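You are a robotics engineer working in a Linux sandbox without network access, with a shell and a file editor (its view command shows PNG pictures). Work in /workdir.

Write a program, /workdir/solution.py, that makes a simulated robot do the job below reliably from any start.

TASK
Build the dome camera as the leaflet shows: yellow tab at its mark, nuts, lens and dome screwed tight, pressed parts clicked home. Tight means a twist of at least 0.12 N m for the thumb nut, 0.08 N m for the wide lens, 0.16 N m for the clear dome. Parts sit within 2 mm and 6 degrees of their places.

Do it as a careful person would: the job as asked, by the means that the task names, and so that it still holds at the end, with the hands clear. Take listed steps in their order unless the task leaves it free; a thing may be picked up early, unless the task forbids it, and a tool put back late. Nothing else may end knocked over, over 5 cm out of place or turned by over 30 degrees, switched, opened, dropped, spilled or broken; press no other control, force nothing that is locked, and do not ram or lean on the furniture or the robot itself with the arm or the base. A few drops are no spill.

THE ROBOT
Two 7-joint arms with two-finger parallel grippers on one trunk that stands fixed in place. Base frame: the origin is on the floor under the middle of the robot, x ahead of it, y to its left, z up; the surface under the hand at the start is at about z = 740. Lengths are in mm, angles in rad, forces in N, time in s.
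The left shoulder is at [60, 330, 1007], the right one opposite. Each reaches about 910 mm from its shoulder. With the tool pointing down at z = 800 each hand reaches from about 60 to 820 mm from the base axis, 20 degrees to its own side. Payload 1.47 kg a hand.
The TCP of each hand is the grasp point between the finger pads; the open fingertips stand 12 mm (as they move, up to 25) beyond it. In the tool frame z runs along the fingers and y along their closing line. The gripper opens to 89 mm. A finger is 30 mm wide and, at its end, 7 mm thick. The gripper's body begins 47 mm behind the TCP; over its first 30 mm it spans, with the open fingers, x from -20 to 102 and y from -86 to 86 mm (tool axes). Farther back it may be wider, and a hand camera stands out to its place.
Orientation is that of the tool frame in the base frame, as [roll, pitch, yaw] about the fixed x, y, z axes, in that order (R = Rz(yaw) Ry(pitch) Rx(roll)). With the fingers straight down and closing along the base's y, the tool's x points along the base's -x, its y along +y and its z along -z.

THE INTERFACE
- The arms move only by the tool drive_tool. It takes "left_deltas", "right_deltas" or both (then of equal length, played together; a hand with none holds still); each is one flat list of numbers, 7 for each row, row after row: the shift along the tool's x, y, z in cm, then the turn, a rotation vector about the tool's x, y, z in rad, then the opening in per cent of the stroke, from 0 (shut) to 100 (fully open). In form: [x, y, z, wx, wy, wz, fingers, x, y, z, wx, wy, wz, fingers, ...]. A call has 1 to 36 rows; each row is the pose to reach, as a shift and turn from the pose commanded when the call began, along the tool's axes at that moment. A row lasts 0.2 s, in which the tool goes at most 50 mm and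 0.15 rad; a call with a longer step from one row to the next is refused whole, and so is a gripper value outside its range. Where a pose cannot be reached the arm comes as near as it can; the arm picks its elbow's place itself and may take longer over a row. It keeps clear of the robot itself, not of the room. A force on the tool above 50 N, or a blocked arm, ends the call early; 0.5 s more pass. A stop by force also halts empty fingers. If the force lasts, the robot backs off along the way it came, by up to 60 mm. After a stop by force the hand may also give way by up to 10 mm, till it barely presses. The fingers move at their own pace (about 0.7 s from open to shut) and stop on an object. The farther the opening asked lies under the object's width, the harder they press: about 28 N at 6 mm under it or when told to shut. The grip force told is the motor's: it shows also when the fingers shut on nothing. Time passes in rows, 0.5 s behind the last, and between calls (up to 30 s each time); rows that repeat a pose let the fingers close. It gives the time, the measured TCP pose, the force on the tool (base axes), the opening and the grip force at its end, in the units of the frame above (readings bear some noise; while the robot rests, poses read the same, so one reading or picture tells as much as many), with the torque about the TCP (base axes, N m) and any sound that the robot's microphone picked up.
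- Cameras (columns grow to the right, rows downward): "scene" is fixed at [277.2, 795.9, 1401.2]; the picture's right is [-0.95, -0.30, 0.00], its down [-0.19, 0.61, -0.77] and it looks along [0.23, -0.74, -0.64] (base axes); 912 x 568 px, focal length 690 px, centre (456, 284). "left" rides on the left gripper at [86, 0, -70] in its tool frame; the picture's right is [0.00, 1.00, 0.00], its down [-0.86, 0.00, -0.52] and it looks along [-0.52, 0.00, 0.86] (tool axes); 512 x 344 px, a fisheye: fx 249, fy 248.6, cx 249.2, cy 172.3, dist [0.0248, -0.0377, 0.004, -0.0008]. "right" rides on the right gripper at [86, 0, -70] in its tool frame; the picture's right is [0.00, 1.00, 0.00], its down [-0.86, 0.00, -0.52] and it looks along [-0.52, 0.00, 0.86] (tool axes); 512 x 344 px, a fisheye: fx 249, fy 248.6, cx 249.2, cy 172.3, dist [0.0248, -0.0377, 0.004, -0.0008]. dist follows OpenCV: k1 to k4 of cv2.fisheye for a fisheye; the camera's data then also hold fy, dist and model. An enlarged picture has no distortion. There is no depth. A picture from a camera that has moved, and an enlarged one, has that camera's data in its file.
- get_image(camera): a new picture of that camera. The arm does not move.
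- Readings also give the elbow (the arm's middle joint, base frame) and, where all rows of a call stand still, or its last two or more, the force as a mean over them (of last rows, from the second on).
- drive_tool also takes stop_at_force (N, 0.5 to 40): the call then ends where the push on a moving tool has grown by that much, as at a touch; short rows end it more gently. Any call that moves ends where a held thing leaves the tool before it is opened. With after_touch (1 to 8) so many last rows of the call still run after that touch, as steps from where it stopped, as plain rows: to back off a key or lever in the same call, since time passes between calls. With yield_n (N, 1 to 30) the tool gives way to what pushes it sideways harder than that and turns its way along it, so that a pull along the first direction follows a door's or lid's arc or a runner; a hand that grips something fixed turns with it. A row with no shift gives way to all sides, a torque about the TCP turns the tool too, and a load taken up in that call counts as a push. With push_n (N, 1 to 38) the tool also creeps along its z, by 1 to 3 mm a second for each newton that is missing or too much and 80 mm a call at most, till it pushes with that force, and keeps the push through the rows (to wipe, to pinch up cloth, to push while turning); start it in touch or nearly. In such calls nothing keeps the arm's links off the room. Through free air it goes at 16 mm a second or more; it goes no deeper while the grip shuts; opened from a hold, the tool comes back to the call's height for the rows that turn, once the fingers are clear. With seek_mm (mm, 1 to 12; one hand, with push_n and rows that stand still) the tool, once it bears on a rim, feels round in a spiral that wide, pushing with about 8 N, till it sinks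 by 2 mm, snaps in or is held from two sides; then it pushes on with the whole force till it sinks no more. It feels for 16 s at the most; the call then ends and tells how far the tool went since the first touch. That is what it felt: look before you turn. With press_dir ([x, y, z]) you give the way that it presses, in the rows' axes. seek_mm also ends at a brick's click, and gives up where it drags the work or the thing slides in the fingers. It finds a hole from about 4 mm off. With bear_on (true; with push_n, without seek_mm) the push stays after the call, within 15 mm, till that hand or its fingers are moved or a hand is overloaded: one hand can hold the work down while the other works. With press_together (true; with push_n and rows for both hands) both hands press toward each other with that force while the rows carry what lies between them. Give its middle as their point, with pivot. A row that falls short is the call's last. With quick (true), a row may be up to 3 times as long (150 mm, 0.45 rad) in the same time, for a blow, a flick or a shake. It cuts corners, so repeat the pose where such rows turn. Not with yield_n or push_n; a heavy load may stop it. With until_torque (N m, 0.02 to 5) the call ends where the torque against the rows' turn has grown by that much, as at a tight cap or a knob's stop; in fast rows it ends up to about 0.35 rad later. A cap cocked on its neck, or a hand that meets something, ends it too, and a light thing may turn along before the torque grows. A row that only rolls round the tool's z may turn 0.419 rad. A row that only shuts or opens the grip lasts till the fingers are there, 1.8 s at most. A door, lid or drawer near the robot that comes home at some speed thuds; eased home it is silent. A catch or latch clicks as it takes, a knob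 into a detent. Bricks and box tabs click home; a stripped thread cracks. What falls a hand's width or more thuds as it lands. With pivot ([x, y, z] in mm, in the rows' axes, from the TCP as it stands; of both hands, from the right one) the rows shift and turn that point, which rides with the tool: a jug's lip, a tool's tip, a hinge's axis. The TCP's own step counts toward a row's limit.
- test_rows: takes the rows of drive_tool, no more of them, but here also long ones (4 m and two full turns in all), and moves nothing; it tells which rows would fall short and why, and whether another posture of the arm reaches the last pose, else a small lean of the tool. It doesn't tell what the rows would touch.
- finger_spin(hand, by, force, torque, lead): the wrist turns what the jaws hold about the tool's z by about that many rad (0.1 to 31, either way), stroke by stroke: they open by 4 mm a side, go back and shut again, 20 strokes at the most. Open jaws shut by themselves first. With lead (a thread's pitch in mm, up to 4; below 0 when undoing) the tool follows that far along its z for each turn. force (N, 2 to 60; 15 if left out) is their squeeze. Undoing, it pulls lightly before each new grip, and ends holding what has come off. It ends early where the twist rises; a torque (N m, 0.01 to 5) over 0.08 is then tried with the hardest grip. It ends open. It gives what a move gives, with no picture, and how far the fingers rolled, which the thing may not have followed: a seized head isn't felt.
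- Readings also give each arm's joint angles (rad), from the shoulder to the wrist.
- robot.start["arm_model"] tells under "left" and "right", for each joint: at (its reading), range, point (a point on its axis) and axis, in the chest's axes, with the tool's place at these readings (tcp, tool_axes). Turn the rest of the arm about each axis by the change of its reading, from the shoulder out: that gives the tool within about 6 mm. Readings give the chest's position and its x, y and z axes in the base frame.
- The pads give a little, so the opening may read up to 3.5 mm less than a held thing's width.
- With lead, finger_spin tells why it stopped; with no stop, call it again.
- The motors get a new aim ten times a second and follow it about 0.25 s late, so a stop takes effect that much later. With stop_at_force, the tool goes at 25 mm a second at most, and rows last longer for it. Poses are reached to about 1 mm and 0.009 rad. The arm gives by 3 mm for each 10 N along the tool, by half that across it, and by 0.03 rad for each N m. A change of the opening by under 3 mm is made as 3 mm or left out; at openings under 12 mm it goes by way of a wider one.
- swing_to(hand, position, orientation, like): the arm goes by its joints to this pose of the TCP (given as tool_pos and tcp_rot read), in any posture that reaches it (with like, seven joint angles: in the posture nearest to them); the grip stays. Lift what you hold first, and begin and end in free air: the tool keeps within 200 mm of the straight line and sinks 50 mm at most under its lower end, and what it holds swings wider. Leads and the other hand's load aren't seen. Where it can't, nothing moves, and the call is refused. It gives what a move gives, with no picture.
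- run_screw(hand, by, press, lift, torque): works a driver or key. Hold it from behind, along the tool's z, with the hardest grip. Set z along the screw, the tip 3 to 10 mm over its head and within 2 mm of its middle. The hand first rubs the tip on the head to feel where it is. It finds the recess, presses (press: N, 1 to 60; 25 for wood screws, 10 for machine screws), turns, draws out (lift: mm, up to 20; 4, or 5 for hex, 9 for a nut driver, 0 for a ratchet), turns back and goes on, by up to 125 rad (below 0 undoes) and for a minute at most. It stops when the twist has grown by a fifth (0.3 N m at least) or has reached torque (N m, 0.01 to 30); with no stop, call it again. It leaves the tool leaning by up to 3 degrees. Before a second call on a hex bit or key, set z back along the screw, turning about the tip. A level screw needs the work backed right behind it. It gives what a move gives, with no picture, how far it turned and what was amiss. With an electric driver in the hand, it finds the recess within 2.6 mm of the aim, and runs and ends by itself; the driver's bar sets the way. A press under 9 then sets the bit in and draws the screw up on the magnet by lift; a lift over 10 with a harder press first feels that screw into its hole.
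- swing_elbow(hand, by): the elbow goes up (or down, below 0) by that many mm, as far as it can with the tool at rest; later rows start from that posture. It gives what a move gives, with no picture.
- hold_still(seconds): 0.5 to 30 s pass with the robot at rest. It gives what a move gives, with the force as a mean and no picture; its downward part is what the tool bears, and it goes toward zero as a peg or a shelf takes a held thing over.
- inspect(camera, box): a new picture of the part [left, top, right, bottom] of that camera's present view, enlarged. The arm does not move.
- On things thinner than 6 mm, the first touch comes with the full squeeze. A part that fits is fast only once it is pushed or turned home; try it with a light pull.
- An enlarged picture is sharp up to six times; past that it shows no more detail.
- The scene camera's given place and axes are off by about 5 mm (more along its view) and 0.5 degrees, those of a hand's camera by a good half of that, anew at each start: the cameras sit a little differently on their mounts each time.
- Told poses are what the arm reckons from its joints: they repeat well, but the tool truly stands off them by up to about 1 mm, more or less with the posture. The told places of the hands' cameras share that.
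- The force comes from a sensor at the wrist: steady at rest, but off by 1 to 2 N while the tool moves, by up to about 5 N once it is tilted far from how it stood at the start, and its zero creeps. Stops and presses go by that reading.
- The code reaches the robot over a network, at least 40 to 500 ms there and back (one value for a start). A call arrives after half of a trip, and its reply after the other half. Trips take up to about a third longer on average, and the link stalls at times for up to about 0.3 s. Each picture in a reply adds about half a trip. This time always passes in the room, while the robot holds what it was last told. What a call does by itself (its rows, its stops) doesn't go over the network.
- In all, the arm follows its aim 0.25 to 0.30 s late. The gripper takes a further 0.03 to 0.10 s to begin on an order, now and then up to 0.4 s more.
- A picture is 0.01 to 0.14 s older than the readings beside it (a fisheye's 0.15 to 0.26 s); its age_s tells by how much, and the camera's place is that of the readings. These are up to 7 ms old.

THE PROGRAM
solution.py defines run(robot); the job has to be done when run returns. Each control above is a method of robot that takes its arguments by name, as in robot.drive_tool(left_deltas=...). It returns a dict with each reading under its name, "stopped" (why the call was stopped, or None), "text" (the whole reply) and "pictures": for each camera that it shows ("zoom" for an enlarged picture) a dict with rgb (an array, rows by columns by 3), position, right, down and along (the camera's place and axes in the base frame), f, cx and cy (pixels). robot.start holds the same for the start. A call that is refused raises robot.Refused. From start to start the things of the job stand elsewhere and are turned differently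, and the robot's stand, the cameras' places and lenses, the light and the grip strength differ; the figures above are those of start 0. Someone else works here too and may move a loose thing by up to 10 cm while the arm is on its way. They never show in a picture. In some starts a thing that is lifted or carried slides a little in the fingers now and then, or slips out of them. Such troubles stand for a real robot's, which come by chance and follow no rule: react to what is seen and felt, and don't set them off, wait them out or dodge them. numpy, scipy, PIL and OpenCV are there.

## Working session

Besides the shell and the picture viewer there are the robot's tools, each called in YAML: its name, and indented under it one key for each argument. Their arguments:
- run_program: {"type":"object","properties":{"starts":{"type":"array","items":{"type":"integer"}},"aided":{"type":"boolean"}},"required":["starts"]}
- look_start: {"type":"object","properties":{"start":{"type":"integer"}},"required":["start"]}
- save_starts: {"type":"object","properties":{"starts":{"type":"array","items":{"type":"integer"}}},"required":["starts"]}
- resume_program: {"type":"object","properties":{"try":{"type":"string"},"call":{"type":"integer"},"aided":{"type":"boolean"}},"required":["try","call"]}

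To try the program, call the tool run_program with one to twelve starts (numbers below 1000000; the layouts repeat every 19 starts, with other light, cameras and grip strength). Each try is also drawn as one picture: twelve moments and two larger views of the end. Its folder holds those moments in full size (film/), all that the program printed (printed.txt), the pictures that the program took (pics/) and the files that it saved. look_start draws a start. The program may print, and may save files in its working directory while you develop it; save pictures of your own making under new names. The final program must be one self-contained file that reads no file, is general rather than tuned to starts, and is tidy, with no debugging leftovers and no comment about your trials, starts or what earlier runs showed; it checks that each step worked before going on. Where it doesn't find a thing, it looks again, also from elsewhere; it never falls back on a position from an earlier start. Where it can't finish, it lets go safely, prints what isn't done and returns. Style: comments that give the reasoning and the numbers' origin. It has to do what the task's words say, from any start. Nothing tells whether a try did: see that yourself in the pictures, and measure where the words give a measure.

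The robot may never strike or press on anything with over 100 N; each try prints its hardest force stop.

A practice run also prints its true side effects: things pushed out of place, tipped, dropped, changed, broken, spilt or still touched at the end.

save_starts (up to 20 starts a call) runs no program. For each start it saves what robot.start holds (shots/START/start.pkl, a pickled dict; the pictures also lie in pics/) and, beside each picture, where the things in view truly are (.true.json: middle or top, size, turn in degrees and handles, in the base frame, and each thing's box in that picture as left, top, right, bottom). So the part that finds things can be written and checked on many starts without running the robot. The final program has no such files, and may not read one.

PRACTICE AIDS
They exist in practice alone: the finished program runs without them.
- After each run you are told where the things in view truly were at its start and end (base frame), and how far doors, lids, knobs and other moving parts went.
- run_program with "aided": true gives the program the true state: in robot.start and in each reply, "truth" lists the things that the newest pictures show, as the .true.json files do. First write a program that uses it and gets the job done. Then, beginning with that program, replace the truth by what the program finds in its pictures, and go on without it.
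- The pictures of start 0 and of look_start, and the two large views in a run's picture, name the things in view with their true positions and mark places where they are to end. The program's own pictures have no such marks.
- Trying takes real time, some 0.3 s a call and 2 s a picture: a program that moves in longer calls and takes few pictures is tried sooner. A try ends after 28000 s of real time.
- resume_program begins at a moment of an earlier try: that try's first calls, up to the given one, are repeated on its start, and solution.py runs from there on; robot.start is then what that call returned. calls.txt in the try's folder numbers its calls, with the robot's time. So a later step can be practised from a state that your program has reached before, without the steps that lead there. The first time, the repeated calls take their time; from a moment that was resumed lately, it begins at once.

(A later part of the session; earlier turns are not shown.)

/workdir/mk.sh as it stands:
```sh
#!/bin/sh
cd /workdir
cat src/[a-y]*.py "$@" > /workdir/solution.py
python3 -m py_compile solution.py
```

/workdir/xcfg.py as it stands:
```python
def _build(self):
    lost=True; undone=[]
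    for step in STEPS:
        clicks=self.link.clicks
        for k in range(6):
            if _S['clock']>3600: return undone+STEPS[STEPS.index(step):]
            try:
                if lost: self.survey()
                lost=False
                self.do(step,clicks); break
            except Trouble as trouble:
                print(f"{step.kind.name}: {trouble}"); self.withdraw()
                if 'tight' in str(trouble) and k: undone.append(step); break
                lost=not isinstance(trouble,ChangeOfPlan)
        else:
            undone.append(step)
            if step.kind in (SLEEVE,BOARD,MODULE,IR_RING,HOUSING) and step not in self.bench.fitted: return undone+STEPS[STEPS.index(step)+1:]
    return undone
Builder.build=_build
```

```bash
cd /workdir && sed -n 300,600p src/g_job.py; cat xlog.py; cat e19.py
```

```text
        bench, kind, screwed = self.bench, step.kind, isinstance(step.fastening, Thread)
        rest = np.array([*step.seat[:2], step.rest])
        goals = [bench.work * Pose.upright(rest + 30 * screwed * UP, yaw) for yaw in ([0] if kind.marks else TURNS)]
        plan = self.bring_near(kind, goals)
        hand = plan.hand
        if screwed:
            self.present(hand, step)
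            goal = self.screw_axis(hand, step) * Pose.upright(step.rest * UP, math.pi + 0.45)
            plan = self.best_plan([plan.thing], [goal], [hand])
        place = bench.work.inverse() * plan.goal
        self.pick(plan)
        if not any(self.insert(hand, step, self.take_aim(hand, place)) for _ in range(2)):
            bench.failures.append((hand.side, hand.pose))
            raise Trouble(f"the {kind.name} does not go in")
        bench.fitted.append(step)
        width, axis, hand.load = hand.load.width, (hand.pose * hand.load.held).at, None
        if screwed:
            self.stroke(hand, axis, 0.9, step.fastening.snug)
        self.let_go(hand, width)
        return hand

    def take_aim(self, hand, place):
        """Measures the work and the held part from one pose, so that the camera's errors cancel."""
        tool = self.bench.work * place * hand.load.held.inverse()
        aside = tool.shifted((33 + 0.3 * hand.load.kind.radius) * level(yaw_of(tool)))
        self.approach(hand, aside.at_height(self.safe_height(hand, aside, tool)))
        self.find_load(hand)
        return self.find_work(hand) * place * hand.load.held.inverse()

    def insert(self, hand, step, tool):
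        """Lowers the held part to its rest, pecking round the aim if it meets the rim; tells if it went in."""
        hover = tool.shifted((step.entry + 2 - step.rest) * UP)
        hand.go(tool.at_height(hand.pose.at[2]), 24)
        if hand.lower(hover, 5) > 1.5:
            return False
        deep = 3 + min(2.5, 0.55 * (step.entry - step.rest))
        for peck in PECKS:
            hand.settle_at(hover.shifted(peck))
            if hand.lower(tool.shifted(peck - 3 * UP), 1.2, deep) < deep:
                return True
            hand.go(hand.pose.at_height(hover.at[2]), 5)
        return False

    def find_fitted(self, hand, step):
        """Gives the pose of a step's part in the frame of its seat. One that is not there has to be fetched anew."""
        bench, kind = self.bench, step.kind
        # The fingers move on past the part, out of the camera's sight of it.
        yaw = yaw_of(hand.pose)
        self.approach(hand, Pose(bench.work.outer(step.seat) + 35 * level(yaw), tool_axes(yaw)))
        seat = self.find_work(hand) * Pose(step.seat)
        blinds = [drum for other in bench.fitted if other is not step
                  for drum in other.kind.drums(bench.work * Pose(other.seat), -0.5)]
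        view = hand.look(seat.at + kind.height / 2 * UP, kind.radius + 12).behind(blinds)
        heights = np.arange(-1, step.rest - step.seat[2] + 3, 0.4)
        pose = best_of(view, kind.shape, [seat.shifted(z * UP) for z in heights])
        if kind is MODULE:
            pose = turn_onto(view, kind.shape, pose, 0.6)
        fit = settle([(view, kind.shape)], pose, (0.5, 0.5, 1, 0.01, 0.01, 0.1 if kind.marks else 1e-3))
        if fit.support < 0.3 or apart(fit.pose.at, seat.at) > 2:
            bench.fitted.remove(step)
            raise Trouble(f"the {kind.name} is not in its place")
        return seat.inverse() * fit.pose

    def easiest(self, hand, grips, poses):
        """Of the ways to hold a part that is on the work, the tool's pose with the most room and the least turning."""
        bench, options = self.bench, []
        for grip in grips:
            tools = [pose * grip.held.inverse() for pose in poses]
            costs = bench.costs(hand, grip, poses, bench.solids()) + grip.toll
            options += zip(costs + [abs(hand.wrist_at(tool) - hand.wrist) for tool in tools], tools)
        return min(options, key=lambda option: option[0])[1]

    def true_up(self, hand, step, seen):
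        """Turns the night module on its column till its tab is at the mark: nothing there guides it."""
        width = GRIPS[MODULE][0].width
        for _ in range(3):
            # A little over a third of the task's 6 degrees.
            if abs(seen.yaw) < 0.04:
                return
            part = self.bench.work * Pose(step.seat) * Pose.upright(seen.at, seen.yaw)
            tool, hand.opening = self.easiest(hand, GRIPS[MODULE], [part]), width + SPARE
            self.approach(hand, tool)
            self.close_on(hand, tool, width)
            hand.go(hand.pose.swung(part.at, -seen.yaw))
            self.let_go(hand, width)
            seen = self.find_fitted(hand, step)
        if abs(seen.yaw) > 0.08:
            raise Trouble("the yellow tab is not at its mark")

    def press_home(self, hand, step):
        push = step.fastening
        poses = [self.bench.work * Pose.upright(step.seat, yaw) for yaw in TURNS]
        home, hand.opening = self.easiest(hand, [grip_at(push.gap, push.z * UP)], poses), push.gap
        hover = home.shifted((step.rest - step.seat[2] + 4) * UP)
        self.approach(hand, home)
        if hand.lower(hover, 5) > 1.5:
            raise Trouble(f"the {step.kind.name} stands too high to be pressed")
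        hand.settle_at(hover, 0.6)
        done = hand.press(home, push.silent)
        # Under the push, fingers that stand apart may have closed in on the part.
        self.let_go(hand, push.gap)
        if not done:
            raise Trouble(f"the {step.kind.name} does not go home")

    def stroke(self, hand, axis, angle, snug):
        """Shuts the jaws and turns them clockwise with a light push; tells if the twist rose to `snug`."""
        start, hand.opening = hand.pose, 0
        sweep = [start.swung(axis, -a) for a in np.linspace(0, angle, math.ceil(angle / 0.38) + 1)]
        push = hand.push(5)
        stopped = hand.drive([start, *(p.shifted(push) for p in sweep), sweep[-1].shifted(0.2 * push)],
                             quick=True, until_torque=snug)
        return bool(stopped)

    def wrench(self, hand, step, offset):
        """The pose in which a hand turns a part: its camera outward, its fingers `offset` mm out from the axis."""
        thread = step.fastening
        return self.screw_axis(hand, step) * grip_at(thread.width, thread.z * UP, math.pi, 0, -offset).held.inverse()

    def wind_back(self, hand, step, offset, angle):
        """Opens the jaws and turns them to an angle, counted anticlockwise from the middle of their swing."""
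        axis, tool = self.screw_axis(hand, step).at, self.wrench(hand, step, offset)
        now, hand.opening = wrap(yaw_of(hand.pose) - yaw_of(tool)), step.fastening.width + SPARE - 2
        back = [tool.swung(axis, a) for a in np.linspace(now, angle, 2 + int(abs(angle - now) / 0.38))]
        hand.drive([hand.pose, *back[1:], back[-1], back[-1]], quick=True)

    def run_down(self, hand, step):
        """Turns a nut, lens or dome stroke by stroke till it is snug.

        A stroke also stops now and then where the part only binds, so it takes two stops in a row near the
        thread's end, and four before that.
        """
        thread, stops, share = step.fastening, 0, 0.0
        while share < 1.3 and stops < (2 if share > 0.85 else 4):
            self.wind_back(hand, step, thread.offset, SWING)
            yaw = yaw_of(hand.pose)
            stopped = self.stroke(hand, self.screw_axis(hand, step).at, 2 * SWING, thread.snug)
            share += abs(wrap(yaw - yaw_of(hand.pose))) / thread.length
            if not hand.holds(thread.width):
                raise Trouble(f"the {step.kind.name} is no longer between the fingers")
            if stopped and step.kind is NUT:
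                self.find_work(hand, step.seat)
            stops = stops + 1 if stopped else 0

    def hold_down(self, hand, side, hold):
        """Leans a hand's shut fingertips on the work, from opposite `side`."""
        out = -level(side)
        # The camera goes to the side that takes the last joint toward the middle of its range.
        way_round = 1 if wrap(side - hand.azimuth(self.bench.work.at)) > 0 else -1
        axes = turn((heading(out) - way_round * math.pi / 2) * UP) @ turn((-way_round * hold.lean, 0, 0)) @ DOWN
        tool = Pose(self.bench.work.at + hold.radius * out + hold.z * UP - tip_depth(0) * axes[:, 2], axes)
        back = 1.6 * out if hold.sideways else UP
        hand.opening = 0
        # It takes its posture while still well away from the other arm.
        self.move_over(hand, Pose(hand.pose.at, axes))
        self.move_over(hand, tool * Pose((0, 0, -80)))
        hand.go(tool.shifted(5 * back) * Pose((0, 0, -8)), 20)
        hand.go(tool.shifted(5 * back), 5, stop_at_force=6)
        touched = 0.5 < hand.lower(tool.shifted(-5 * back), 1.2, 8 * back @ back, back) < 8 * back @ back
        if touched:
            height, way = hand.pose.at[2], unit(-UP - 0.15 * out) @ axes
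            hand.drive([hand.pose] * 6, push_n=hold.force, bear_on=True, press_dir=way.tolist())
        if not touched or hand.pose.at[2] < height - 5:
            raise Trouble("the holding hand finds no hold")

    def twist_on(self, hand, axis, thread, zero, most):
        """Turns shut jaws by up to 0.7 rad, till the twist is that of a tight part; gives the most that it was.

        The pads ride over a seated nut's ten corners, and the twist peaks for only 0.2 rad at each. So the steps
        get shorter as the most twist so far comes near the goal.
        """
        left, peak = 0.7, 0.0
        while left > 0.04 and peak < thread.tight:
            angle = min(left, max(0.06, thread.pace * (1 - max(most, peak) / thread.tight)))
            if hand.drive([hand.pose.swung(axis, -share * angle) for share in (0.33, 0.67, 1, 1, 1)]):
                raise Trouble("the hands are in each other's way")
            left, peak = left - angle, max(peak, hand.twist(axis) - zero)
        return peak

    def tighten(self, hand, step):
        """Twists a part on, by the wrist's torque reading, while the other hand holds; tells if it got tight.

        The reading is good to 0.02 N m, so the goal has to be reached in two grips, or nearly reached in four.
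        """
        thread, helper, axis = step.fastening, self.other(hand), self.screw_axis(hand, step)
        peaks, tight = [], False
        while not tight and len(peaks) < 12 + thread.length:
            # To keep clear of the other hand, this one stands 9 mm back and swings only 0.35 rad to either side.
            self.wind_back(hand, step, 9, 0.35)
            zero = hand.twist(axis.at)
            hand.set_gap(0)
            if not peaks:
                self.hold_down(helper, axis.yaw, thread.hold)
            peaks.append(self.twist_on(hand, axis.at, thread, zero, max(peaks[-3:], default=0.0)))
            shares = np.array(peaks) / thread.tight
            tight = (shares >= 1).sum() >= 2 or (shares >= 0.85).sum() >= 4
        hand.set_gap(thread.width + SPARE)
        helper.go(helper.pose * Pose((0, 0, -80)), 12)
        return tight

    def screw_home(self, hand, step):
        thread = step.fastening
        self.present(hand, step)
        hand.opening = thread.width + SPARE
        self.approach(hand, self.wrench(hand, step, thread.offset))
        self.close_on(hand, self.wrench(hand, step, thread.offset), thread.width)
        self.run_down(hand, step)
        tight = self.tighten(hand, step)
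        self.let_go(hand, thread.width)
        if not tight:
            raise Trouble(f"the {step.kind.name} does not get tight")

    def get_on(self, step):
        """Sees to it that a step's part is in its place; gives the hand that is there and the part's pose."""
        bench = self.bench
        accounted = [thing.kind.part for thing in bench.loose] + [other.kind for other in bench.fitted]
        if step not in bench.fitted and accounted.count(step.kind) < step.kind.count:
            # A part that is nowhere on the table may have fallen into its place.
            bench.fitted.append(step)
        if step in bench.fitted:
            hand = self.visit_work()
            try:
                return hand, self.find_fitted(hand, step)
            except Trouble:
                if step in bench.fitted:
                    raise
        hand = self.put_on(step)
        return hand, self.find_fitted(hand, step)

    def do(self, step, clicks):
        """Does one step. `clicks` is how many had been heard before it: a part may click as it is set in."""
        if self.bench.stage is BASE:
            self.place_base()
        hand, seen = self.get_on(step)
        if isinstance(step.fastening, Push):
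            if self.link.clicks == clicks:
                if step.kind is MODULE:
                    self.true_up(hand, step, seen)
                self.press_home(hand, step)
                self.find_fitted(hand, step)
        else:
            if step.fastening:
                self.screw_home(hand, step)
                seen = self.find_fitted(hand, step)
            # One picture tells a height to about 1.5 mm only; a part that has not gone down stands 5 mm or more high.
            if seen.at[2] > 3.5:
                raise Trouble(f"the {step.kind.name} stands {seen.at[2]:.0f} mm too high")
        self.bench.finished.append(step)

    def build(self):
        """Does the steps in order. After any trouble it lets go, looks over the table and tries again."""
        lost = True
        for step in STEPS:
            clicks = self.link.clicks
            for _ in range(8):
                try:
                    if lost:
                        self.survey()
                    lost = False
                    self.do(step, clicks)
                    break
                except Trouble as trouble:
                    print(f"{step.kind.name}: {trouble}")
                    lost = not isinstance(trouble, ChangeOfPlan)
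                    self.withdraw()
            else:
                return STEPS[STEPS.index(step):]
        return []


def run(robot):
    builder = Builder(robot)
    undone = builder.build()
    builder.withdraw()
    print("Not done: " + ", ".join(step.kind.name for step in undone) if undone else "The dome camera is built.")


# ---------------- development only: tracing ----------------
import time, pickle, os, traceback, json
np.set_printoptions(precision=2, suppress=True, linewidth=200)
_T=open('trace.txt','w',buffering=1); _S=dict(n=0,clock=0,depth=0,truth=[],link=None,fit=None,t0=time.time())
def log(*a): print('%4d %6.1f'%(_S['n'],_S['clock']),' '*_S['depth'],*a,file=_T)
_call0=Link.call
def _slouch(r,s):
    P=Pose(r[s+'_tool_pos'],Rotation.from_euler('xyz',r[s+'_tcp_rot']).as_matrix()); o=1 if s=='left' else -1
    return wrap(r[s+'_joint angles'][6]-o*(yaw_of(P)-heading(P.at-(60,330*o,0)))-math.pi)
def _call(self,name,**k):
    _S['n']+=1; _S['link']=self
    before=self.reading
    try: r=_call0(self,name,**k)
    except Trouble as e: log('. REFUSED',name,str(e)[:200]); raise
    if 'clock' in r: _S['clock']=r['clock']
    if r.get('truth'): _S['truth']=r['truth']
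    extra=' '.join(l for l in r['text'].split('\n') if not l.startswith(('left_','right_','chest','clock','left joints','right joints','stopped in','stops so','truth')))
    if name=='drive_tool':
        s='left' if 'left_deltas' in k else 'right'; o=' '.join('%s=%s'%(a[:5],b) for a,b in k.items() if not a.endswith('deltas') and a not in('press_dir','quick'))
        P=Pose(r[s+'_tool_pos'],Rotation.from_euler('xyz',r[s+'_tcp_rot']).as_matrix())
        log('.',s[0].upper(),len(k[s+'_deltas'])//7,P.at,'y%.2f l%.2f w%.2f s%.2f'%(yaw_of(P),P.lean,r[s+'_joint angles'][6],_slouch(r,s)),'g%.1f/%.0f'%(r[s+'_finger_gap'],r.get(s+'_gripper_force',0)),np.array(r[s+'_ft_force']),o or '',('STOP '+r['stopped'].split('; the comm')[0].replace('stopped in ','').replace('the force on the tool changed by as much as was asked','force').replace('the torque grew by the amount asked','torque').replace(' (%s hand)'%s,'')[:110]) if r['stopped'] else '',extra[:140])
    elif name=='swing_to': s=k['hand']; log('. SWING',s,np.array(before[s+'_joint angles']),'->',np.array(r[s+'_joint angles']),'want',np.array(k['like']),np.array(r[s+'_tool_pos'])-before[s+'_tool_pos'],r['stopped'] or '',extra[:100])
    elif name=='swing_elbow': s=k['hand']; log('. ELBOW',s,'%.2f -> %.2f'%(_slouch(before,s),_slouch(r,s)),np.array(r[s+'_tool_pos'])-before[s+'_tool_pos'],r['stopped'] or '',extra[:100])
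    elif 'heard' in extra: log('.',name,extra[-80:])
    return r
Link.call=_call
_view0=Hand.view; _V=open('views.jsonl','w',buffering=1)
def _view(self,box):
    v=_view0(self,box); v.n=_S['n']
    print(json.dumps(dict(n=v.n,side=self.side,gap=self.gap,cam=[v.camera.at.tolist(),v.camera.axes.tolist()],tool=[v.tool.at.tolist(),v.tool.axes.tolist()],truth=_S['truth'])),file=_V)
    return v
Hand.view=_view
_NAME={'base':'camera base','board':'round board','housing':'camera shell','base with its board':'camera base','base with its housing':'camera base'}
def _err(kind,p):
    c=[t for t in _S['truth'] if t['name']==_NAME.get(kind.name,kind.name) and 'centre' in t]
    if not c: return ''
    t=min(c,key=lambda t:apart(t['centre'],p.at))
    return 'true-fit %s yaw %.1f'%(np.r_[t['centre'][:2],t['foot_top_z'][0]]-p.at,math.degrees(wrap(math.radians(t['yaw'])-p.yaw)))
_settle0=settle
def settle(sights,pose,slack,*a,**k):
    f=_settle0(sights,pose,slack,*a,**k)
    if _S.get('kind'):
        kind=_S['kind'][-1]; pr=k.get('prior') or _S['exp'][-1]
        log('FIT',kind.name,'view',getattr(sights[0][0],'n','?'),f.pose.at,'yaw %.1f lean %.3f sup %.2f n %d'%(math.degrees(f.pose.yaw),f.pose.lean,f.support,f.count),'moved',f.pose.at-pr.at,'%.1f'%math.degrees(wrap(f.pose.yaw-pr.yaw)),_err(kind,f.pose))
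    return f
_S['kind']=[]; _S['exp']=[]
def _fmt(x):
    if isinstance(x,Hand): return x.side
    if isinstance(x,Step): return '%s@%s'%(x.kind.name,np.array(x.seat))
    if isinstance(x,Kind): return x.name
    if isinstance(x,Thing): return '%s%s'%(x.kind.name,x.pose.at.round())
    if isinstance(x,Plan): return 'Plan(%.1f %s %s y%.2f held%s lean%.2f -> %s)'%(x.cost,x.hand.side,_fmt(x.thing),x.start.yaw,x.grip.held.at,x.grip.held.lean,x.goal and (x.goal.at,round(x.goal.yaw,2)))
    if isinstance(x,Pose): return '%s y%.1f'%(x.at,math.degrees(x.yaw))
    if isinstance(x,Hold): return ''
    if isinstance(x,(float,np.floating)): return '%.3f'%x
    if isinstance(x,list): return '[%d]'%len(x)
    return str(x)
def _wrap(cls,name,ctx=None):
    f0=getattr(cls,name)
    def f(self,*a,**k):
        if not ctx or name=='find_fitted': log(name.upper(),*map(_fmt,a))
        if ctx: c=ctx(self,*a); _S['kind'].append(c[0]); _S['exp'].append(c[1])
        _S['depth']+=1
        try: r=f0(self,*a,**k)
        except Trouble as e:
            if not hasattr(e,'logged'): log('TROUBLE',name,e); e.logged=True
            raise
        finally:
            _S['depth']-=1
            if ctx: _S['kind'].pop(); _S['exp'].pop()
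        if r is not None and (not ctx or name=='find_fitted'): log('=',name,_fmt(r))
        return r
    setattr(cls,name,f)
for _n in 'survey pick put_down relay withdraw close_on'.split(): _wrap(Worker,_n)
for _n in 'stand_card present insert press_home true_up run_down hold_down tighten do'.split(): _wrap(Builder,_n)
_wrap(Worker,'find_work',lambda s,h,*a:(s.bench.stage,s.bench.work))
_wrap(Worker,'find_part',lambda s,h,t,p:(t.kind,p))
_wrap(Worker,'find_load',lambda s,h:(h.load.kind,h.pose*h.load.held))
_wrap(Builder,'find_fitted',lambda s,h,st:(st.kind,s.bench.work*Pose(st.seat)))
_wrap(Hand,'lower')
_tw0=Hand.twist
def _tw(self,p):
    r=_tw0(self,p); log('twist %.3f'%r); return r
Hand.twist=_tw
_mf0=mount_from_fingers
def mount_from_fingers(v):
    r=_mf0(v); log('CAL',r[0].at,'sup %.2f'%r[1]); return r
_learn0=Bench.learn
def _learn(self,views):
    m=_learn0(self,views)
    log('LEARN',len(views),'missing',[k.name for k in m],'work',self.work and (self.work.at,round(self.work.yaw,2)),'leaflet',[(l.pose.at[0].round(),round(l.pose.yaw,2)) for l in self.leaflet],'trays',len(self.trays))
    log('  ',' '.join('%s%s%.2f'%(t.kind.name.split()[-1]+('(st)' if t.kind is CARD else ''),t.pose.at[:2].round(),t.score) for t in self.loose))
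    return m
Bench.learn=_learn
_run0=run
def run(robot):
    try: _run0(robot)
    except Exception as e: log(traceback.format_exc()); print('CRASH',repr(e))
    finally: log('END real %.0f cpu %.0f'%(time.time()-_S['t0'],time.process_time()))
def _tru(name,near):
    c=[t for t in _S['truth'] if t['name']==name and 'centre' in t]
    return min(c,key=lambda t:apart(t['centre'],near)) if c else None
def lay(b):
    bench=b.bench
    for k,kind in enumerate((SLEEVE,NUT,CAPSULE,MICROPHONE,MODULE,NUT)):
        try:
            thing=b.loose(kind)[0]
            spots=bench.free_spots(thing,b.hands); spot=next((s for s in spots if s[0]>470 and s[2]==(TABLE if k%2 else TRAY_FLOOR)),spots[0])
            hand=min(b.hands,key=lambda h:apart(h.shoulder,thing.pose.at)); yaw=hand.azimuth(spot)+math.pi
            plan=bench.plan(thing,[Pose.upright(spot,y) for y in TURNS],[hand],[g for g in GRIPS[kind] if g.held.lean<0.1])
            b.pick(plan); w=hand.load.width
            b.move_over(hand,Pose(spot,tool_axes(yaw)))
            axes=tool_axes(yaw,-1.1); tool=Pose(spot+24*UP-25*axes[:,2],axes)
            hand.go(tool.shifted(50*UP)); hand.lower(tool,5); b.let_go(hand,w)
            at=spot
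            for i,dy in enumerate((0,0,1.6,-1.6,2.9)):
                y=yaw+dy*hand.outward
                hand.opening=60
                b.move_over(hand,Pose(at*(1,1,0)+(850 if i==0 else 827)*UP+25*level(y),tool_axes(y)))
                v=hand.look(at+5*UP,70 if i==0 else 26)
                t=_tru(_NAME.get(kind.name,kind.name),at); log('LAID',kind.name,v.n,t)
                if t: at=np.array([*t['centre'][:2],at[2]])
            bench.loose.append(Thing(HOUSING if 0 else LENS,Pose(at),1))
        except Trouble as e:
            log('TROUBLE',e); b.withdraw()
    b.survey()
def drops(b):
    bench=b.bench; rng=np.random.default_rng(int(os.getcwd()[-2:]))
    for thing in sorted(bench.loose,key=lambda t:t.kind.radius):
        kind=thing.kind
        if kind in (SEAL,FLAT_CARD,HOUSING,BOARD): continue
        try:
            plan=bench.plan(thing,[Pose.upright((520,0,800),y) for y in TURNS],b.hands,GRIPS[kind]); hand=plan.hand
            b.pick(plan); w=hand.load.width
            start=hand.pose; end=start.shifted(unit((bench.work.at-start.at)*(1,1,0))*min(170,apart(start.at,bench.work.at)-85)); z=max(b.safe_height(hand,start,end),start.at[2]+40)
            poses=[*hand.line(start.at_height(z),14),*hand.line(end.at_height(z),24,start.at_height(z))]
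            k=rng.integers(4,max(5,len(poses)-1)); back=start.inverse(); rows=[]
            for i,p in enumerate(poses):
                s=back*p; rows+=[*(s.at/10),*turn_of(s.axes),0 if i<k-2 else 100*(w+10)/STROKE]
            b.link.call('drive_tool',**{hand.side+'_deltas':[float(x) for x in rows]}); hand.load=None; hand.opening=w+10
            at=poses[min(k,len(poses)-1)].at
            b.move_over(hand,Pose(at*(1,1,0)+860*UP,hand.pose.axes))
            v=hand.look(at*(1,1,0)+745*UP,90); t=_tru(_NAME.get(kind.name,kind.name),at); log('DROPPED',kind.name,v.n,t)
            if t: bench.loose.append(Thing(kind,Pose((*t['centre'][:2],748)),1))
        except Trouble as e:
            log('TROUBLE',e); b.withdraw()
    b.survey()
def run(robot):
    b=Builder(robot)
    try:
        b.survey()
        (lay if os.getcwd()[-2:] in ('20','22') else drops)(b)
    except Exception as e: log(traceback.format_exc()); print('CRASH',repr(e))
    log('END')
```

```bash
cd /workdir && ls -d runs/042* && for s in 20 22 21 29 30 31; do echo == $s; grep -n "TROUBLE\|END\|REFUSED\|Error\|LEARN" runs/042_start$s/trace.txt | cut -c1-220; done; tail -5 runs/042_start21/trace.txt | cut -c1-250
```

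```text
runs/042_start20
runs/042_start21
runs/042_start22
runs/042_start29
runs/042_start30
runs/042_start31
== 20
41:  55   77.6   LEARN 12 missing [] work (array([585.16, -43.36, 741.44]), -0.01) leaflet [(np.float64(808.0), -0.07)] trays 2
295: 274  533.3   LEARN 12 missing ['night module'] work (array([585.43, -43.25, 741.5 ]), -0.01) leaflet [(np.float64(808.0), -0.07)] trays 2
327: 316  619.0   LEARN 24 missing [] work (array([585.3 , -42.1 , 741.15]), -0.01) leaflet [(np.float64(808.0), -0.07)] trays 2
336: 319  654.0  END
== 22
41:  55   76.8   LEARN 12 missing [] work (array([576.74, -60.24, 741.1 ]), 0.31) leaflet [(np.float64(818.0), -0.09)] trays 2
206: 182  361.1    TROUBLE close_on the fingers do not get round the part
207: 182  361.1  TROUBLE the fingers do not get round the part
277: 255  493.2   LEARN 12 missing [] work (array([576.64, -60.07, 741.2 ]), 0.3) leaflet [(np.float64(818.0), -0.09)] trays 2
286: 258  517.4  END
== 21
41:  55   88.2   LEARN 12 missing [] work (array([516.  ,  21.05, 740.  ]), -1.57) leaflet [(np.float64(638.0), 0.01)] trays 2
266: 229  441.8   LEARN 12 missing [] work (array([516.15,  20.93, 740.09]), -1.57) leaflet [(np.float64(638.0), 0.01)] trays 2
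279: 236  474.4  END
== 29
38:  52   73.2   LEARN 12 missing [] work (array([550.93,  21.79, 740.61]), -1.29) leaflet [(np.float64(722.0), 0.07)] trays 2
143: 122  210.1    TROUBLE find_part the thumb nut is not where it was
144: 122  210.1  TROUBLE the thumb nut is not where it was
255: 218  373.7   LEARN 12 missing [] work (array([551.02,  21.61, 740.37]), -1.29) leaflet [(np.float64(722.0), 0.07)] trays 2
269: 226  407.2  END
== 30
40:  54   89.0   LEARN 12 missing [] work (array([511.82,  86.63, 740.88]), 0.12) leaflet [(np.float64(704.0), -0.01)] trays 2
258: 221  446.4   LEARN 12 missing [] work (array([510.5 ,  86.28, 740.76]), 0.12) leaflet [(np.float64(704.0), -0.01)] trays 2
272: 229  480.3  END
== 31
39:  53   76.5   LEARN 12 missing [] work (array([602.24,  26.42, 740.39]), -3.11) leaflet [(np.float64(890.0), -0.12)] trays 2
145: 124  221.2    TROUBLE find_part the thumb nut is not where it was
146: 124  221.2  TROUBLE the thumb nut is not where it was
256: 219  394.8   LEARN 12 missing [] work (array([602.28,  26.36, 740.11]), -3.12) leaflet [(np.float64(890.0), -0.12)] trays 2
266: 223  423.2  END
 236  474.4    FIT base view 236 [516.06  20.58 740.31] yaw -90.4 lean 0.001 sup 0.91 n 431 moved [-0.1  -0.35  0.21] -0.3 true-fit [ 0.94  0.42 -0.31] yaw 0.4
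 236  474.4    FIT base view 236 [516.07  20.57 740.22] yaw 13.9 lean 0.001 sup 0.62 n 431 moved [-0.09 -0.36  0.12] 104.0 true-fit [ 0.93  0.43 -0.22] yaw -103.9
 236  474.4    FIT base view 236 [516.06  20.57 740.26] yaw 92.0 lean 0.001 sup 0.48 n 431 moved [-0.09 -0.36  0.16] -177.9 true-fit [ 0.94  0.43 -0.26] yaw 178.0
 236  474.4    FIT base view 236 [516.05  20.59 740.26] yaw 165.3 lean 0.000 sup 0.60 n 431 moved [-0.11 -0.34  0.16] -104.6 true-fit [ 0.95  0.41 -0.26] yaw 104.7
 236  474.4  END
```

```bash
cd /workdir && for s in 20 22 21 29 30 31; do echo == $s; grep "LAID\|DROPPED" runs/042_start$s/trace.txt | sed -e "s/'box.*//" | cut -c1-230; done
```

```text
== 20
  72  138.3  LAID spacer sleeve 72 {'name': 'spacer sleeve', 'centre': [484.0, 133.0, 754.0], 'size': [13.0, 13.0, 11.0], 'yaw': -106.0, 'tilt': 90, 'foot_top_z': [746.0, 762.0]}
  74  140.0  LAID spacer sleeve 74 {'name': 'spacer sleeve', 'centre': [484.0, 133.0, 754.0], 'size': [13.0, 13.0, 11.0], 'yaw': -106.0, 'tilt': 90, 'foot_top_z': [746.0, 762.0]}
  76  143.9  LAID spacer sleeve 76 {'name': 'spacer sleeve', 'centre': [484.0, 133.0, 754.0], 'size': [13.0, 13.0, 11.0], 'yaw': -106.0, 'tilt': 90, 'foot_top_z': [746.0, 762.0]}
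  79  151.2  LAID spacer sleeve 79 {'name': 'spacer sleeve', 'centre': [484.0, 133.0, 754.0], 'size': [13.0, 13.0, 11.0], 'yaw': -106.0, 'tilt': 90, 'foot_top_z': [746.0, 762.0]}
  85  163.7  LAID spacer sleeve 85 {'name': 'spacer sleeve', 'centre': [484.0, 133.0, 754.0], 'size': [13.0, 13.0, 11.0], 'yaw': -106.0, 'tilt': 90, 'foot_top_z': [746.0, 762.0]}
 106  204.5  LAID thumb nut 106 {'name': 'thumb nut', 'centre': [533.0, 40.0, 747.0], 'size': [15.0, 15.0, 12.0], 'yaw': 57.0, 'tilt': 90, 'foot_top_z': [737.0, 757.0]}
 108  206.2  LAID thumb nut 108 {'name': 'thumb nut', 'centre': [533.0, 40.0, 747.0], 'size': [15.0, 15.0, 12.0], 'yaw': 57.0, 'tilt': 90, 'foot_top_z': [737.0, 757.0]}
 110  210.1  LAID thumb nut 110 {'name': 'thumb nut', 'centre': [533.0, 40.0, 747.0], 'size': [15.0, 15.0, 12.0], 'yaw': 57.0, 'tilt': 90, 'foot_top_z': [737.0, 757.0]}
 113  217.4  LAID thumb nut 113 {'name': 'thumb nut', 'centre': [533.0, 40.0, 747.0], 'size': [15.0, 15.0, 12.0], 'yaw': 57.0, 'tilt': 90, 'foot_top_z': [737.0, 757.0]}
 119  229.8  LAID thumb nut 119 {'name': 'thumb nut', 'centre': [533.0, 40.0, 747.0], 'size': [15.0, 15.0, 12.0], 'yaw': 57.0, 'tilt': 90, 'foot_top_z': [737.0, 757.0]}
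 133  259.7  LAID drying capsule 133 {'name': 'drying capsule', 'centre': [518.0, 119.0, 755.0], 'size': [14.0, 14.0, 14.0], 'yaw': -35.0, 'tilt': 90, 'foot_top_z': [747.0, 763.0]}
 135  261.4  LAID drying capsule 135 {'name': 'drying capsule', 'centre': [518.0, 119.0, 755.0], 'size': [14.0, 14.0, 14.0], 'yaw': -35.0, 'tilt': 90, 'foot_top_z': [747.0, 763.0]}
 137  265.3  LAID drying capsule 137 {'name': 'drying capsule', 'centre': [518.0, 119.0, 755.0], 'size': [14.0, 14.0, 14.0], 'yaw': -35.0, 'tilt': 90, 'foot_top_z': [747.0, 763.0]}
 140  272.6  LAID drying capsule 140 {'name': 'drying capsule', 'centre': [518.0, 119.0, 755.0], 'size': [14.0, 14.0, 14.0], 'yaw': -35.0, 'tilt': 90, 'foot_top_z': [747.0, 763.0]}
 143  281.7  LAID drying capsule 143 {'name': 'drying capsule', 'centre': [518.0, 119.0, 755.0], 'size': [14.0, 14.0, 14.0], 'yaw': -35.0, 'tilt': 90, 'foot_top_z': [747.0, 763.0]}
 162  321.2  LAID microphone 162 {'name': 'microphone', 'centre': [496.0, 3.0, 746.0], 'size': [12.0, 12.0, 14.0], 'yaw': 53.0, 'tilt': 90, 'foot_top_z': [738.0, 754.0]}
 164  322.9  LAID microphone 164 {'name': 'microphone', 'centre': [496.0, 3.0, 746.0], 'size': [12.0, 12.0, 14.0], 'yaw': 53.0, 'tilt': 90, 'foot_top_z': [738.0, 754.0]}
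 166  326.9  LAID microphone 166 {'name': 'microphone', 'centre': [496.0, 3.0, 746.0], 'size': [12.0, 12.0, 14.0], 'yaw': 53.0, 'tilt': 90, 'foot_top_z': [738.0, 754.0]}
 172  337.7  LAID microphone 172 {'name': 'microphone', 'centre': [496.0, 3.0, 746.0], 'size': [12.0, 12.0, 14.0], 'yaw': 53.0, 'tilt': 90, 'foot_top_z': [738.0, 754.0]}
 178  350.3  LAID microphone 178 {'name': 'microphone', 'centre': [496.0, 3.0, 746.0], 'size': [12.0, 12.0, 14.0], 'yaw': 53.0, 'tilt': 90, 'foot_top_z': [738.0, 754.0]}
 192  378.8  LAID night module 192 {'name': 'night module', 'centre': [472.0, 188.0, 760.0], 'size': [25.0, 25.0, 20.0], 'yaw': -93.0, 'tilt': 90, 'foot_top_z': [743.0, 778.0]}
 194  380.5  LAID night module 194 {'name': 'night module', 'centre': [472.0, 188.0, 760.0], 'size': [25.0, 25.0, 20.0], 'yaw': -93.0, 'tilt': 90, 'foot_top_z': [743.0, 778.0]}
 196  384.4  LAID night module 196 {'name': 'night module', 'centre': [472.0, 188.0, 760.0], 'size': [25.0, 25.0, 20.0], 'yaw': -93.0, 'tilt': 90, 'foot_top_z': [743.0, 778.0]}
 199  391.7  LAID night module 199 {'name': 'night module', 'centre': [472.0, 188.0, 760.0], 'size': [25.0, 25.0, 20.0], 'yaw': -93.0, 'tilt': 90, 'foot_top_z': [743.0, 778.0]}
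 202  400.8  LAID night module 202 {'name': 'night module', 'centre': [472.0, 188.0, 760.0], 'size': [25.0, 25.0, 20.0], 'yaw': -93.0, 'tilt': 90, 'foot_top_z': [743.0, 778.0]}
 220  435.8  LAID thumb nut 220 {'name': 'thumb nut', 'centre': [498.0, -84.0, 747.0], 'size': [15.0, 15.0, 12.0], 'yaw': -132.0, 'tilt': 90, 'foot_top_z': [737.0, 757.0]}
 222  437.5  LAID thumb nut 222 {'name': 'thumb nut', 'centre': [498.0, -84.0, 747.0], 'size': [15.0, 15.0, 12.0], 'yaw': -132.0, 'tilt': 90, 'foot_top_z': [737.0, 757.0]}
 224  441.4  LAID thumb nut 224 {'name': 'thumb nut', 'centre': [498.0, -84.0, 747.0], 'size': [15.0, 15.0, 12.0], 'yaw': -132.0, 'tilt': 90, 'foot_top_z': [737.0, 757.0]}
 227  448.6  LAID thumb nut 227 {'name': 'thumb nut', 'centre': [498.0, -84.0, 747.0], 'size': [15.0, 15.0, 12.0], 'yaw': -132.0, 'tilt': 90, 'foot_top_z': [737.0, 757.0]}
 233  461.1  LAID thumb nut 233 {'name': 'thumb nut', 'centre': [498.0, -84.0, 747.0], 'size': [15.0, 15.0, 12.0], 'yaw': -132.0, 'tilt': 90, 'foot_top_z': [737.0, 757.0]}
== 22
  71  136.1  LAID spacer sleeve 71 {'name': 'spacer sleeve', 'centre': [482.0, 129.0, 754.0], 'size': [13.0, 13.0, 11.0], 'yaw': -121.0, 'tilt': 90, 'foot_top_z': [746.0, 762.0]}
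  73  137.8  LAID spacer sleeve 73 {'name': 'spacer sleeve', 'centre': [482.0, 129.0, 754.0], 'size': [13.0, 13.0, 11.0], 'yaw': -121.0, 'tilt': 90, 'foot_top_z': [746.0, 762.0]}
  75  141.7  LAID spacer sleeve 75 {'name': 'spacer sleeve', 'centre': [482.0, 129.0, 754.0], 'size': [13.0, 13.0, 11.0], 'yaw': -121.0, 'tilt': 90, 'foot_top_z': [746.0, 762.0]}
  78  149.1  LAID spacer sleeve 78 {'name': 'spacer sleeve', 'centre': [482.0, 129.0, 754.0], 'size': [13.0, 13.0, 11.0], 'yaw': -121.0, 'tilt': 90, 'foot_top_z': [746.0, 762.0]}
  82  159.6  LAID spacer sleeve 82 {'name': 'spacer sleeve', 'centre': [482.0, 129.0, 754.0], 'size': [13.0, 13.0, 11.0], 'yaw': -121.0, 'tilt': 90, 'foot_top_z': [746.0, 762.0]}
  98  194.2  LAID thumb nut 98 {'name': 'thumb nut', 'centre': [487.0, -6.0, 747.0], 'size': [15.0, 15.0, 12.0], 'yaw': -133.0, 'tilt': 90, 'foot_top_z': [737.0, 757.0]}
 100  195.9  LAID thumb nut 100 {'name': 'thumb nut', 'centre': [487.0, -6.0, 747.0], 'size': [15.0, 15.0, 12.0], 'yaw': -133.0, 'tilt': 90, 'foot_top_z': [737.0, 757.0]}
 105  203.3  LAID thumb nut 105 {'name': 'thumb nut', 'centre': [487.0, -6.0, 747.0], 'size': [15.0, 15.0, 12.0], 'yaw': -133.0, 'tilt': 90, 'foot_top_z': [737.0, 757.0]}
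 111  214.0  LAID thumb nut 111 {'name': 'thumb nut', 'centre': [487.0, -6.0, 747.0], 'size': [15.0, 15.0, 12.0], 'yaw': -133.0, 'tilt': 90, 'foot_top_z': [737.0, 757.0]}
 117  226.7  LAID thumb nut 117 {'name': 'thumb nut', 'centre': [487.0, -6.0, 747.0], 'size': [15.0, 15.0, 12.0], 'yaw': -133.0, 'tilt': 90, 'foot_top_z': [737.0, 757.0]}
 130  258.2  LAID drying capsule 130 {'name': 'drying capsule', 'centre': [524.0, 85.0, 755.0], 'size': [14.0, 14.0, 14.0], 'yaw': 112.0, 'tilt': 0, 'foot_top_z': [748.0, 762.0]}
 132  259.9  LAID drying capsule 132 {'name': 'drying capsule', 'centre': [524.0, 85.0, 755.0], 'size': [14.0, 14.0, 14.0], 'yaw': 112.0, 'tilt': 0, 'foot_top_z': [748.0, 762.0]}
 134  263.9  LAID drying capsule 134 {'name': 'drying capsule', 'centre': [524.0, 85.0, 755.0], 'size': [14.0, 14.0, 14.0], 'yaw': 112.0, 'tilt': 0, 'foot_top_z': [748.0, 762.0]}
 140  274.8  LAID drying capsule 140 {'name': 'drying capsule', 'centre': [524.0, 85.0, 755.0], 'size': [14.0, 14.0, 14.0], 'yaw': 112.0, 'tilt': 0, 'foot_top_z': [748.0, 762.0]}
 146  287.5  LAID drying capsule 146 {'name': 'drying capsule', 'centre': [524.0, 85.0, 755.0], 'size': [14.0, 14.0, 14.0], 'yaw': 112.0, 'tilt': 0, 'foot_top_z': [748.0, 762.0]}
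 160  316.7  LAID microphone 160 {'name': 'microphone', 'centre': [484.0, -94.0, 746.0], 'size': [12.0, 12.0, 14.0], 'yaw': 117.0, 'tilt': 90, 'foot_top_z': [738.0, 754.0]}
 162  318.5  LAID microphone 162 {'name': 'microphone', 'centre': [484.0, -94.0, 746.0], 'size': [12.0, 12.0, 14.0], 'yaw': 117.0, 'tilt': 90, 'foot_top_z': [738.0, 754.0]}
 164  322.4  LAID microphone 164 {'name': 'microphone', 'centre': [484.0, -94.0, 746.0], 'size': [12.0, 12.0, 14.0], 'yaw': 117.0, 'tilt': 90, 'foot_top_z': [738.0, 754.0]}
 167  329.7  LAID microphone 167 {'name': 'microphone', 'centre': [484.0, -94.0, 746.0], 'size': [12.0, 12.0, 14.0], 'yaw': 117.0, 'tilt': 90, 'foot_top_z': [738.0, 754.0]}
 170  338.9  LAID microphone 170 {'name': 'microphone', 'centre': [484.0, -94.0, 746.0], 'size': [12.0, 12.0, 14.0], 'yaw': 117.0, 'tilt': 90, 'foot_top_z': [738.0, 754.0]}
 199  393.5  LAID thumb nut 199 {'name': 'thumb nut', 'centre': [473.0, -156.0, 747.0], 'size': [15.0, 15.0, 12.0], 'yaw': -135.0, 'tilt': 90, 'foot_top_z': [737.0, 757.0]}
 201  395.2  LAID thumb nut 201 {'name': 'thumb nut', 'centre': [473.0, -156.0, 747.0], 'size': [15.0, 15.0, 12.0], 'yaw': -135.0, 'tilt': 90, 'foot_top_z': [737.0, 757.0]}
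 203  399.2  LAID thumb nut 203 {'name': 'thumb nut', 'centre': [473.0, -156.0, 747.0], 'size': [15.0, 15.0, 12.0], 'yaw': -135.0, 'tilt': 90, 'foot_top_z': [737.0, 757.0]}
 209  410.1  LAID thumb nut 209 {'name': 'thumb nut', 'centre': [473.0, -156.0, 747.0], 'size': [15.0, 15.0, 12.0], 'yaw': -135.0, 'tilt': 90, 'foot_top_z': [737.0, 757.0]}
 215  423.0  LAID thumb nut 215 {'name': 'thumb nut', 'centre': [473.0, -156.0, 747.0], 'size': [15.0, 15.0, 12.0], 'yaw': -135.0, 'tilt': 90, 'foot_top_z': [737.0, 757.0]}
== 21
  71  146.4  DROPPED microphone 71 {'name': 'microphone', 'centre': [283.0, 405.0, 747.0], 'size': [12.0, 12.0, 14.0], 'yaw': 62.0, 'tilt': 0, 'foot_top_z': [740.0, 754.0]}
  82  169.1  DROPPED spacer sleeve 82 {'name': 'spacer sleeve', 'centre': [587.0, 34.0, 746.0], 'size': [13.0, 13.0, 11.0], 'yaw': 71.0, 'tilt': 90, 'foot_top_z': [738.0, 754.0]}
  92  188.9  DROPPED spacer sleeve 92 {'name': 'spacer sleeve', 'centre': [481.0, 163.0, 753.0], 'size': [13.0, 13.0, 11.0], 'yaw': 148.0, 'tilt': 0, 'foot_top_z': [748.0, 759.0]}
 101  208.3  DROPPED spacer sleeve 101 {'name': 'spacer sleeve', 'centre': [530.0, 401.0, 753.0], 'size': [13.0, 13.0, 11.0], 'yaw': -34.0, 'tilt': 0, 'foot_top_z': [748.0, 759.0]}
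 110  223.4  DROPPED drying capsule 110 {'name': 'drying capsule', 'centre': [410.0, 213.0, 755.0], 'size': [14.0, 14.0, 14.0], 'yaw': -98.0, 'tilt': 0, 'foot_top_z': [748.0, 762.0]}
 119  238.7  DROPPED thumb nut 119 {'name': 'thumb nut', 'centre': [427.0, 267.0, 754.0], 'size': [15.0, 15.0, 12.0], 'yaw': -66.0, 'tilt': 0, 'foot_top_z': [748.0, 760.0]}
 128  254.5  DROPPED thumb nut 128 {'name': 'thumb nut', 'centre': [418.0, 39.0, 746.0], 'size': [15.0, 15.0, 12.0], 'yaw': 147.0, 'tilt': 0, 'foot_top_z': [740.0, 752.0]}
 136  268.1  DROPPED thumb nut 136 {'name': 'thumb nut', 'centre': [507.0, 215.0, 754.0], 'size': [15.0, 15.0, 12.0], 'yaw': -176.0, 'tilt': 0, 'foot_top_z': [748.0, 760.0]}
 147  290.7  DROPPED night module 147 {'name': 'night module', 'centre': [396.0, 86.0, 750.0], 'size': [25.0, 25.0, 20.0], 'yaw': -44.0, 'tilt': 0, 'foot_top_z': [740.0, 760.0]}
 156  307.3  DROPPED wide lens 156 {'name': 'wide lens', 'centre': [256.0, -210.0, 746.0], 'size': [30.0, 30.0, 13.0], 'yaw': -28.0, 'tilt': 0, 'foot_top_z': [740.0, 753.0]}
 166  327.6  DROPPED infrared ring 166 {'name': 'infrared ring', 'centre': [299.0, 42.0, 747.0], 'size': [45.0, 45.0, 15.0], 'yaw': 23.0, 'tilt': 0, 'foot_top_z': [740.0, 755.0]}
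 176  348.2  DROPPED dome liner 176 {'name': 'dome liner', 'centre': [359.0, -284.0, 760.0], 'size': [53.0, 53.0, 24.0], 'yaw': -72.0, 'tilt': 0, 'foot_top_z': [748.0, 772.0]}
 185  363.4  DROPPED clear dome 185 None
== 29
  69  127.9  DROPPED microphone 69 {'name': 'microphone', 'centre': [407.0, 375.0, 755.0], 'size': [12.0, 12.0, 14.0], 'yaw': -70.0, 'tilt': 0, 'foot_top_z': [748.0, 762.0]}
  77  140.1  DROPPED spacer sleeve 77 {'name': 'spacer sleeve', 'centre': [428.0, 68.0, 746.0], 'size': [13.0, 13.0, 11.0], 'yaw': -53.0, 'tilt': 90, 'foot_top_z': [738.0, 754.0]}
  85  152.4  DROPPED spacer sleeve 85 {'name': 'spacer sleeve', 'centre': [428.0, 68.0, 746.0], 'size': [13.0, 13.0, 11.0], 'yaw': -53.0, 'tilt': 90, 'foot_top_z': [738.0, 754.0]}
  94  165.2  DROPPED spacer sleeve 94 {'name': 'spacer sleeve', 'centre': [630.0, 123.0, 745.0], 'size': [13.0, 13.0, 11.0], 'yaw': -106.0, 'tilt': 0, 'foot_top_z': [740.0, 751.0]}
 104  181.1  DROPPED drying capsule 104 {'name': 'drying capsule', 'centre': [415.0, 209.0, 755.0], 'size': [14.0, 14.0, 14.0], 'yaw': -2.0, 'tilt': 90, 'foot_top_z': [745.0, 765.0]}
 112  193.8  DROPPED thumb nut 112 {'name': 'thumb nut', 'centre': [509.0, 208.0, 755.0], 'size': [15.0, 15.0, 12.0], 'yaw': 56.0, 'tilt': 90, 'foot_top_z': [745.0, 765.0]}
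 120  207.0  DROPPED thumb nut 120 {'name': 'thumb nut', 'centre': [509.0, 208.0, 755.0], 'size': [15.0, 15.0, 12.0], 'yaw': 56.0, 'tilt': 90, 'foot_top_z': [745.0, 765.0]}
 133  228.6  DROPPED night module 133 {'name': 'night module', 'centre': [533.0, 210.0, 758.0], 'size': [25.0, 25.0, 20.0], 'yaw': -77.0, 'tilt': 0, 'foot_top_z': [748.0, 768.0]}
 143  247.6  DROPPED wide lens 143 {'name': 'wide lens', 'centre': [406.0, -169.0, 754.0], 'size': [30.0, 30.0, 13.0], 'yaw': -176.0, 'tilt': 0, 'foot_top_z': [748.0, 761.0]}
 154  268.3  DROPPED infrared ring 154 {'name': 'infrared ring', 'centre': [433.0, 6.0, 747.0], 'size': [45.0, 45.0, 15.0], 'yaw': 85.0, 'tilt': 0, 'foot_top_z': [740.0, 755.0]}
 163  286.1  DROPPED dome liner 163 {'name': 'dome liner', 'centre': [492.0, -163.0, 760.0], 'size': [53.0, 53.0, 24.0], 'yaw': -110.0, 'tilt': 0, 'foot_top_z': [748.0, 772.0]}
 174  302.2  DROPPED clear dome 174 None
== 30
  67  141.7  DROPPED microphone 67 {'name': 'microphone', 'centre': [316.0, 437.0, 749.0], 'size': [12.0, 12.0, 14.0], 'yaw': 44.0, 'tilt': 36, 'foot_top_z': [739.0, 759.0]}
  76  158.1  DROPPED spacer sleeve 76 {'name': 'spacer sleeve', 'centre': [422.0, 130.0, 745.0], 'size': [13.0, 13.0, 11.0], 'yaw': -7.0, 'tilt': 0, 'foot_top_z': [740.0, 751.0]}
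  87  181.7  DROPPED spacer sleeve 87 {'name': 'spacer sleeve', 'centre': [438.0, 561.0, 746.0], 'size': [13.0, 13.0, 11.0], 'yaw': -168.0, 'tilt': 90, 'foot_top_z': [738.0, 754.0]}
  95  200.3  DROPPED spacer sleeve 95 {'name': 'spacer sleeve', 'centre': [422.0, 130.0, 745.0], 'size': [13.0, 13.0, 11.0], 'yaw': -7.0, 'tilt': 0, 'foot_top_z': [740.0, 751.0]}
 105  219.1  DROPPED drying capsule 105 {'name': 'drying capsule', 'centre': [440.0, 303.0, 755.0], 'size': [14.0, 14.0, 14.0], 'yaw': 149.0, 'tilt': 0, 'foot_top_z': [748.0, 762.0]}
 113  233.8  DROPPED thumb nut 113 {'name': 'thumb nut', 'centre': [403.0, 261.0, 755.0], 'size': [15.0, 15.0, 12.0], 'yaw': 97.0, 'tilt': 90, 'foot_top_z': [745.0, 765.0]}
 121  248.5  DROPPED thumb nut 121 {'name': 'thumb nut', 'centre': [427.0, 373.0, 754.0], 'size': [15.0, 15.0, 12.0], 'yaw': -177.0, 'tilt': 0, 'foot_top_z': [748.0, 760.0]}
 129  261.9  DROPPED thumb nut 129 {'name': 'thumb nut', 'centre': [519.0, 174.0, 746.0], 'size': [15.0, 15.0, 12.0], 'yaw': -173.0, 'tilt': 0, 'foot_top_z': [740.0, 752.0]}
 137  278.3  DROPPED night module 137 {'name': 'night module', 'centre': [488.0, 231.0, 758.0], 'size': [25.0, 25.0, 20.0], 'yaw': -70.0, 'tilt': 0, 'foot_top_z': [748.0, 768.0]}
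 148  301.9  DROPPED wide lens 148 {'name': 'wide lens', 'centre': [411.0, -97.0, 754.0], 'size': [30.0, 30.0, 13.0], 'yaw': -1.0, 'tilt': 0, 'foot_top_z': [748.0, 761.0]}
 157  322.5  DROPPED infrared ring 157 {'name': 'infrared ring', 'centre': [347.0, 88.0, 747.0], 'size': [45.0, 45.0, 15.0], 'yaw': -47.0, 'tilt': 0, 'foot_top_z': [740.0, 755.0]}
 165  337.4  DROPPED dome liner 165 {'name': 'dome liner', 'centre': [522.0, -84.0, 760.0], 'size': [53.0, 53.0, 24.0], 'yaw': -24.0, 'tilt': 0, 'foot_top_z': [748.0, 772.0]}
 176  361.0  DROPPED clear dome 176 None
== 31
  68  127.5  DROPPED microphone 68 {'name': 'microphone', 'centre': [576.0, 202.0, 755.0], 'size': [12.0, 12.0, 14.0], 'yaw': 86.0, 'tilt': 0, 'foot_top_z': [748.0, 762.0]}
  76  143.0  DROPPED spacer sleeve 76 {'name': 'spacer sleeve', 'centre': [506.0, 178.0, 746.0], 'size': [13.0, 13.0, 11.0], 'yaw': 138.0, 'tilt': 90, 'foot_top_z': [738.0, 754.0]}
  84  156.7  DROPPED spacer sleeve 84 {'name': 'spacer sleeve', 'centre': [469.0, 0.0, 745.0], 'size': [13.0, 13.0, 11.0], 'yaw': -78.0, 'tilt': 0, 'foot_top_z': [740.0, 751.0]}
  94  172.9  DROPPED spacer sleeve 94 {'name': 'spacer sleeve', 'centre': [593.0, 277.0, 753.0], 'size': [13.0, 13.0, 11.0], 'yaw': 144.0, 'tilt': 0, 'foot_top_z': [748.0, 759.0]}
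 102  185.7  DROPPED drying capsule 102 {'name': 'drying capsule', 'centre': [579.0, 247.0, 755.0], 'size': [14.0, 14.0, 14.0], 'yaw': 101.0, 'tilt': 0, 'foot_top_z': [748.0, 762.0]}
 110  199.0  DROPPED thumb nut 110 {'name': 'thumb nut', 'centre': [657.0, 200.0, 754.0], 'size': [15.0, 15.0, 12.0], 'yaw': -91.0, 'tilt': 0, 'foot_top_z': [748.0, 760.0]}
 122  218.1  DROPPED thumb nut 122 {'name': 'thumb nut', 'centre': [613.0, 173.0, 754.0], 'size': [15.0, 15.0, 12.0], 'yaw': -179.0, 'tilt': 0, 'foot_top_z': [748.0, 760.0]}
 135  242.5  DROPPED night module 135 {'name': 'night module', 'centre': [475.0, 222.0, 750.0], 'size': [25.0, 25.0, 20.0], 'yaw': 170.0, 'tilt': 0, 'foot_top_z': [740.0, 760.0]}
 144  261.5  DROPPED wide lens 144 {'name': 'wide lens', 'centre': [569.0, -300.0, 754.0], 'size': [30.0, 30.0, 13.0], 'yaw': -88.0, 'tilt': 0, 'foot_top_z': [748.0, 761.0]}
 153  275.8  DROPPED infrared ring 153 {'name': 'infrared ring', 'centre': [466.0, -150.0, 747.0], 'size': [45.0, 45.0, 15.0], 'yaw': -84.0, 'tilt': 0, 'foot_top_z': [740.0, 755.0]}
 165  297.1  DROPPED dome liner 165 {'name': 'dome liner', 'centre': [535.0, -90.0, 752.0], 'size': [53.0, 53.0, 24.0], 'yaw': -2.0, 'tilt': 0, 'foot_top_z': [740.0, 764.0]}
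 175  317.9  DROPPED clear dome 175 None
```

```bash
cd /workdir && ./mk.sh xlog.py xcfg.py && wc -l solution.py
```

```text
1942 solution.py
```

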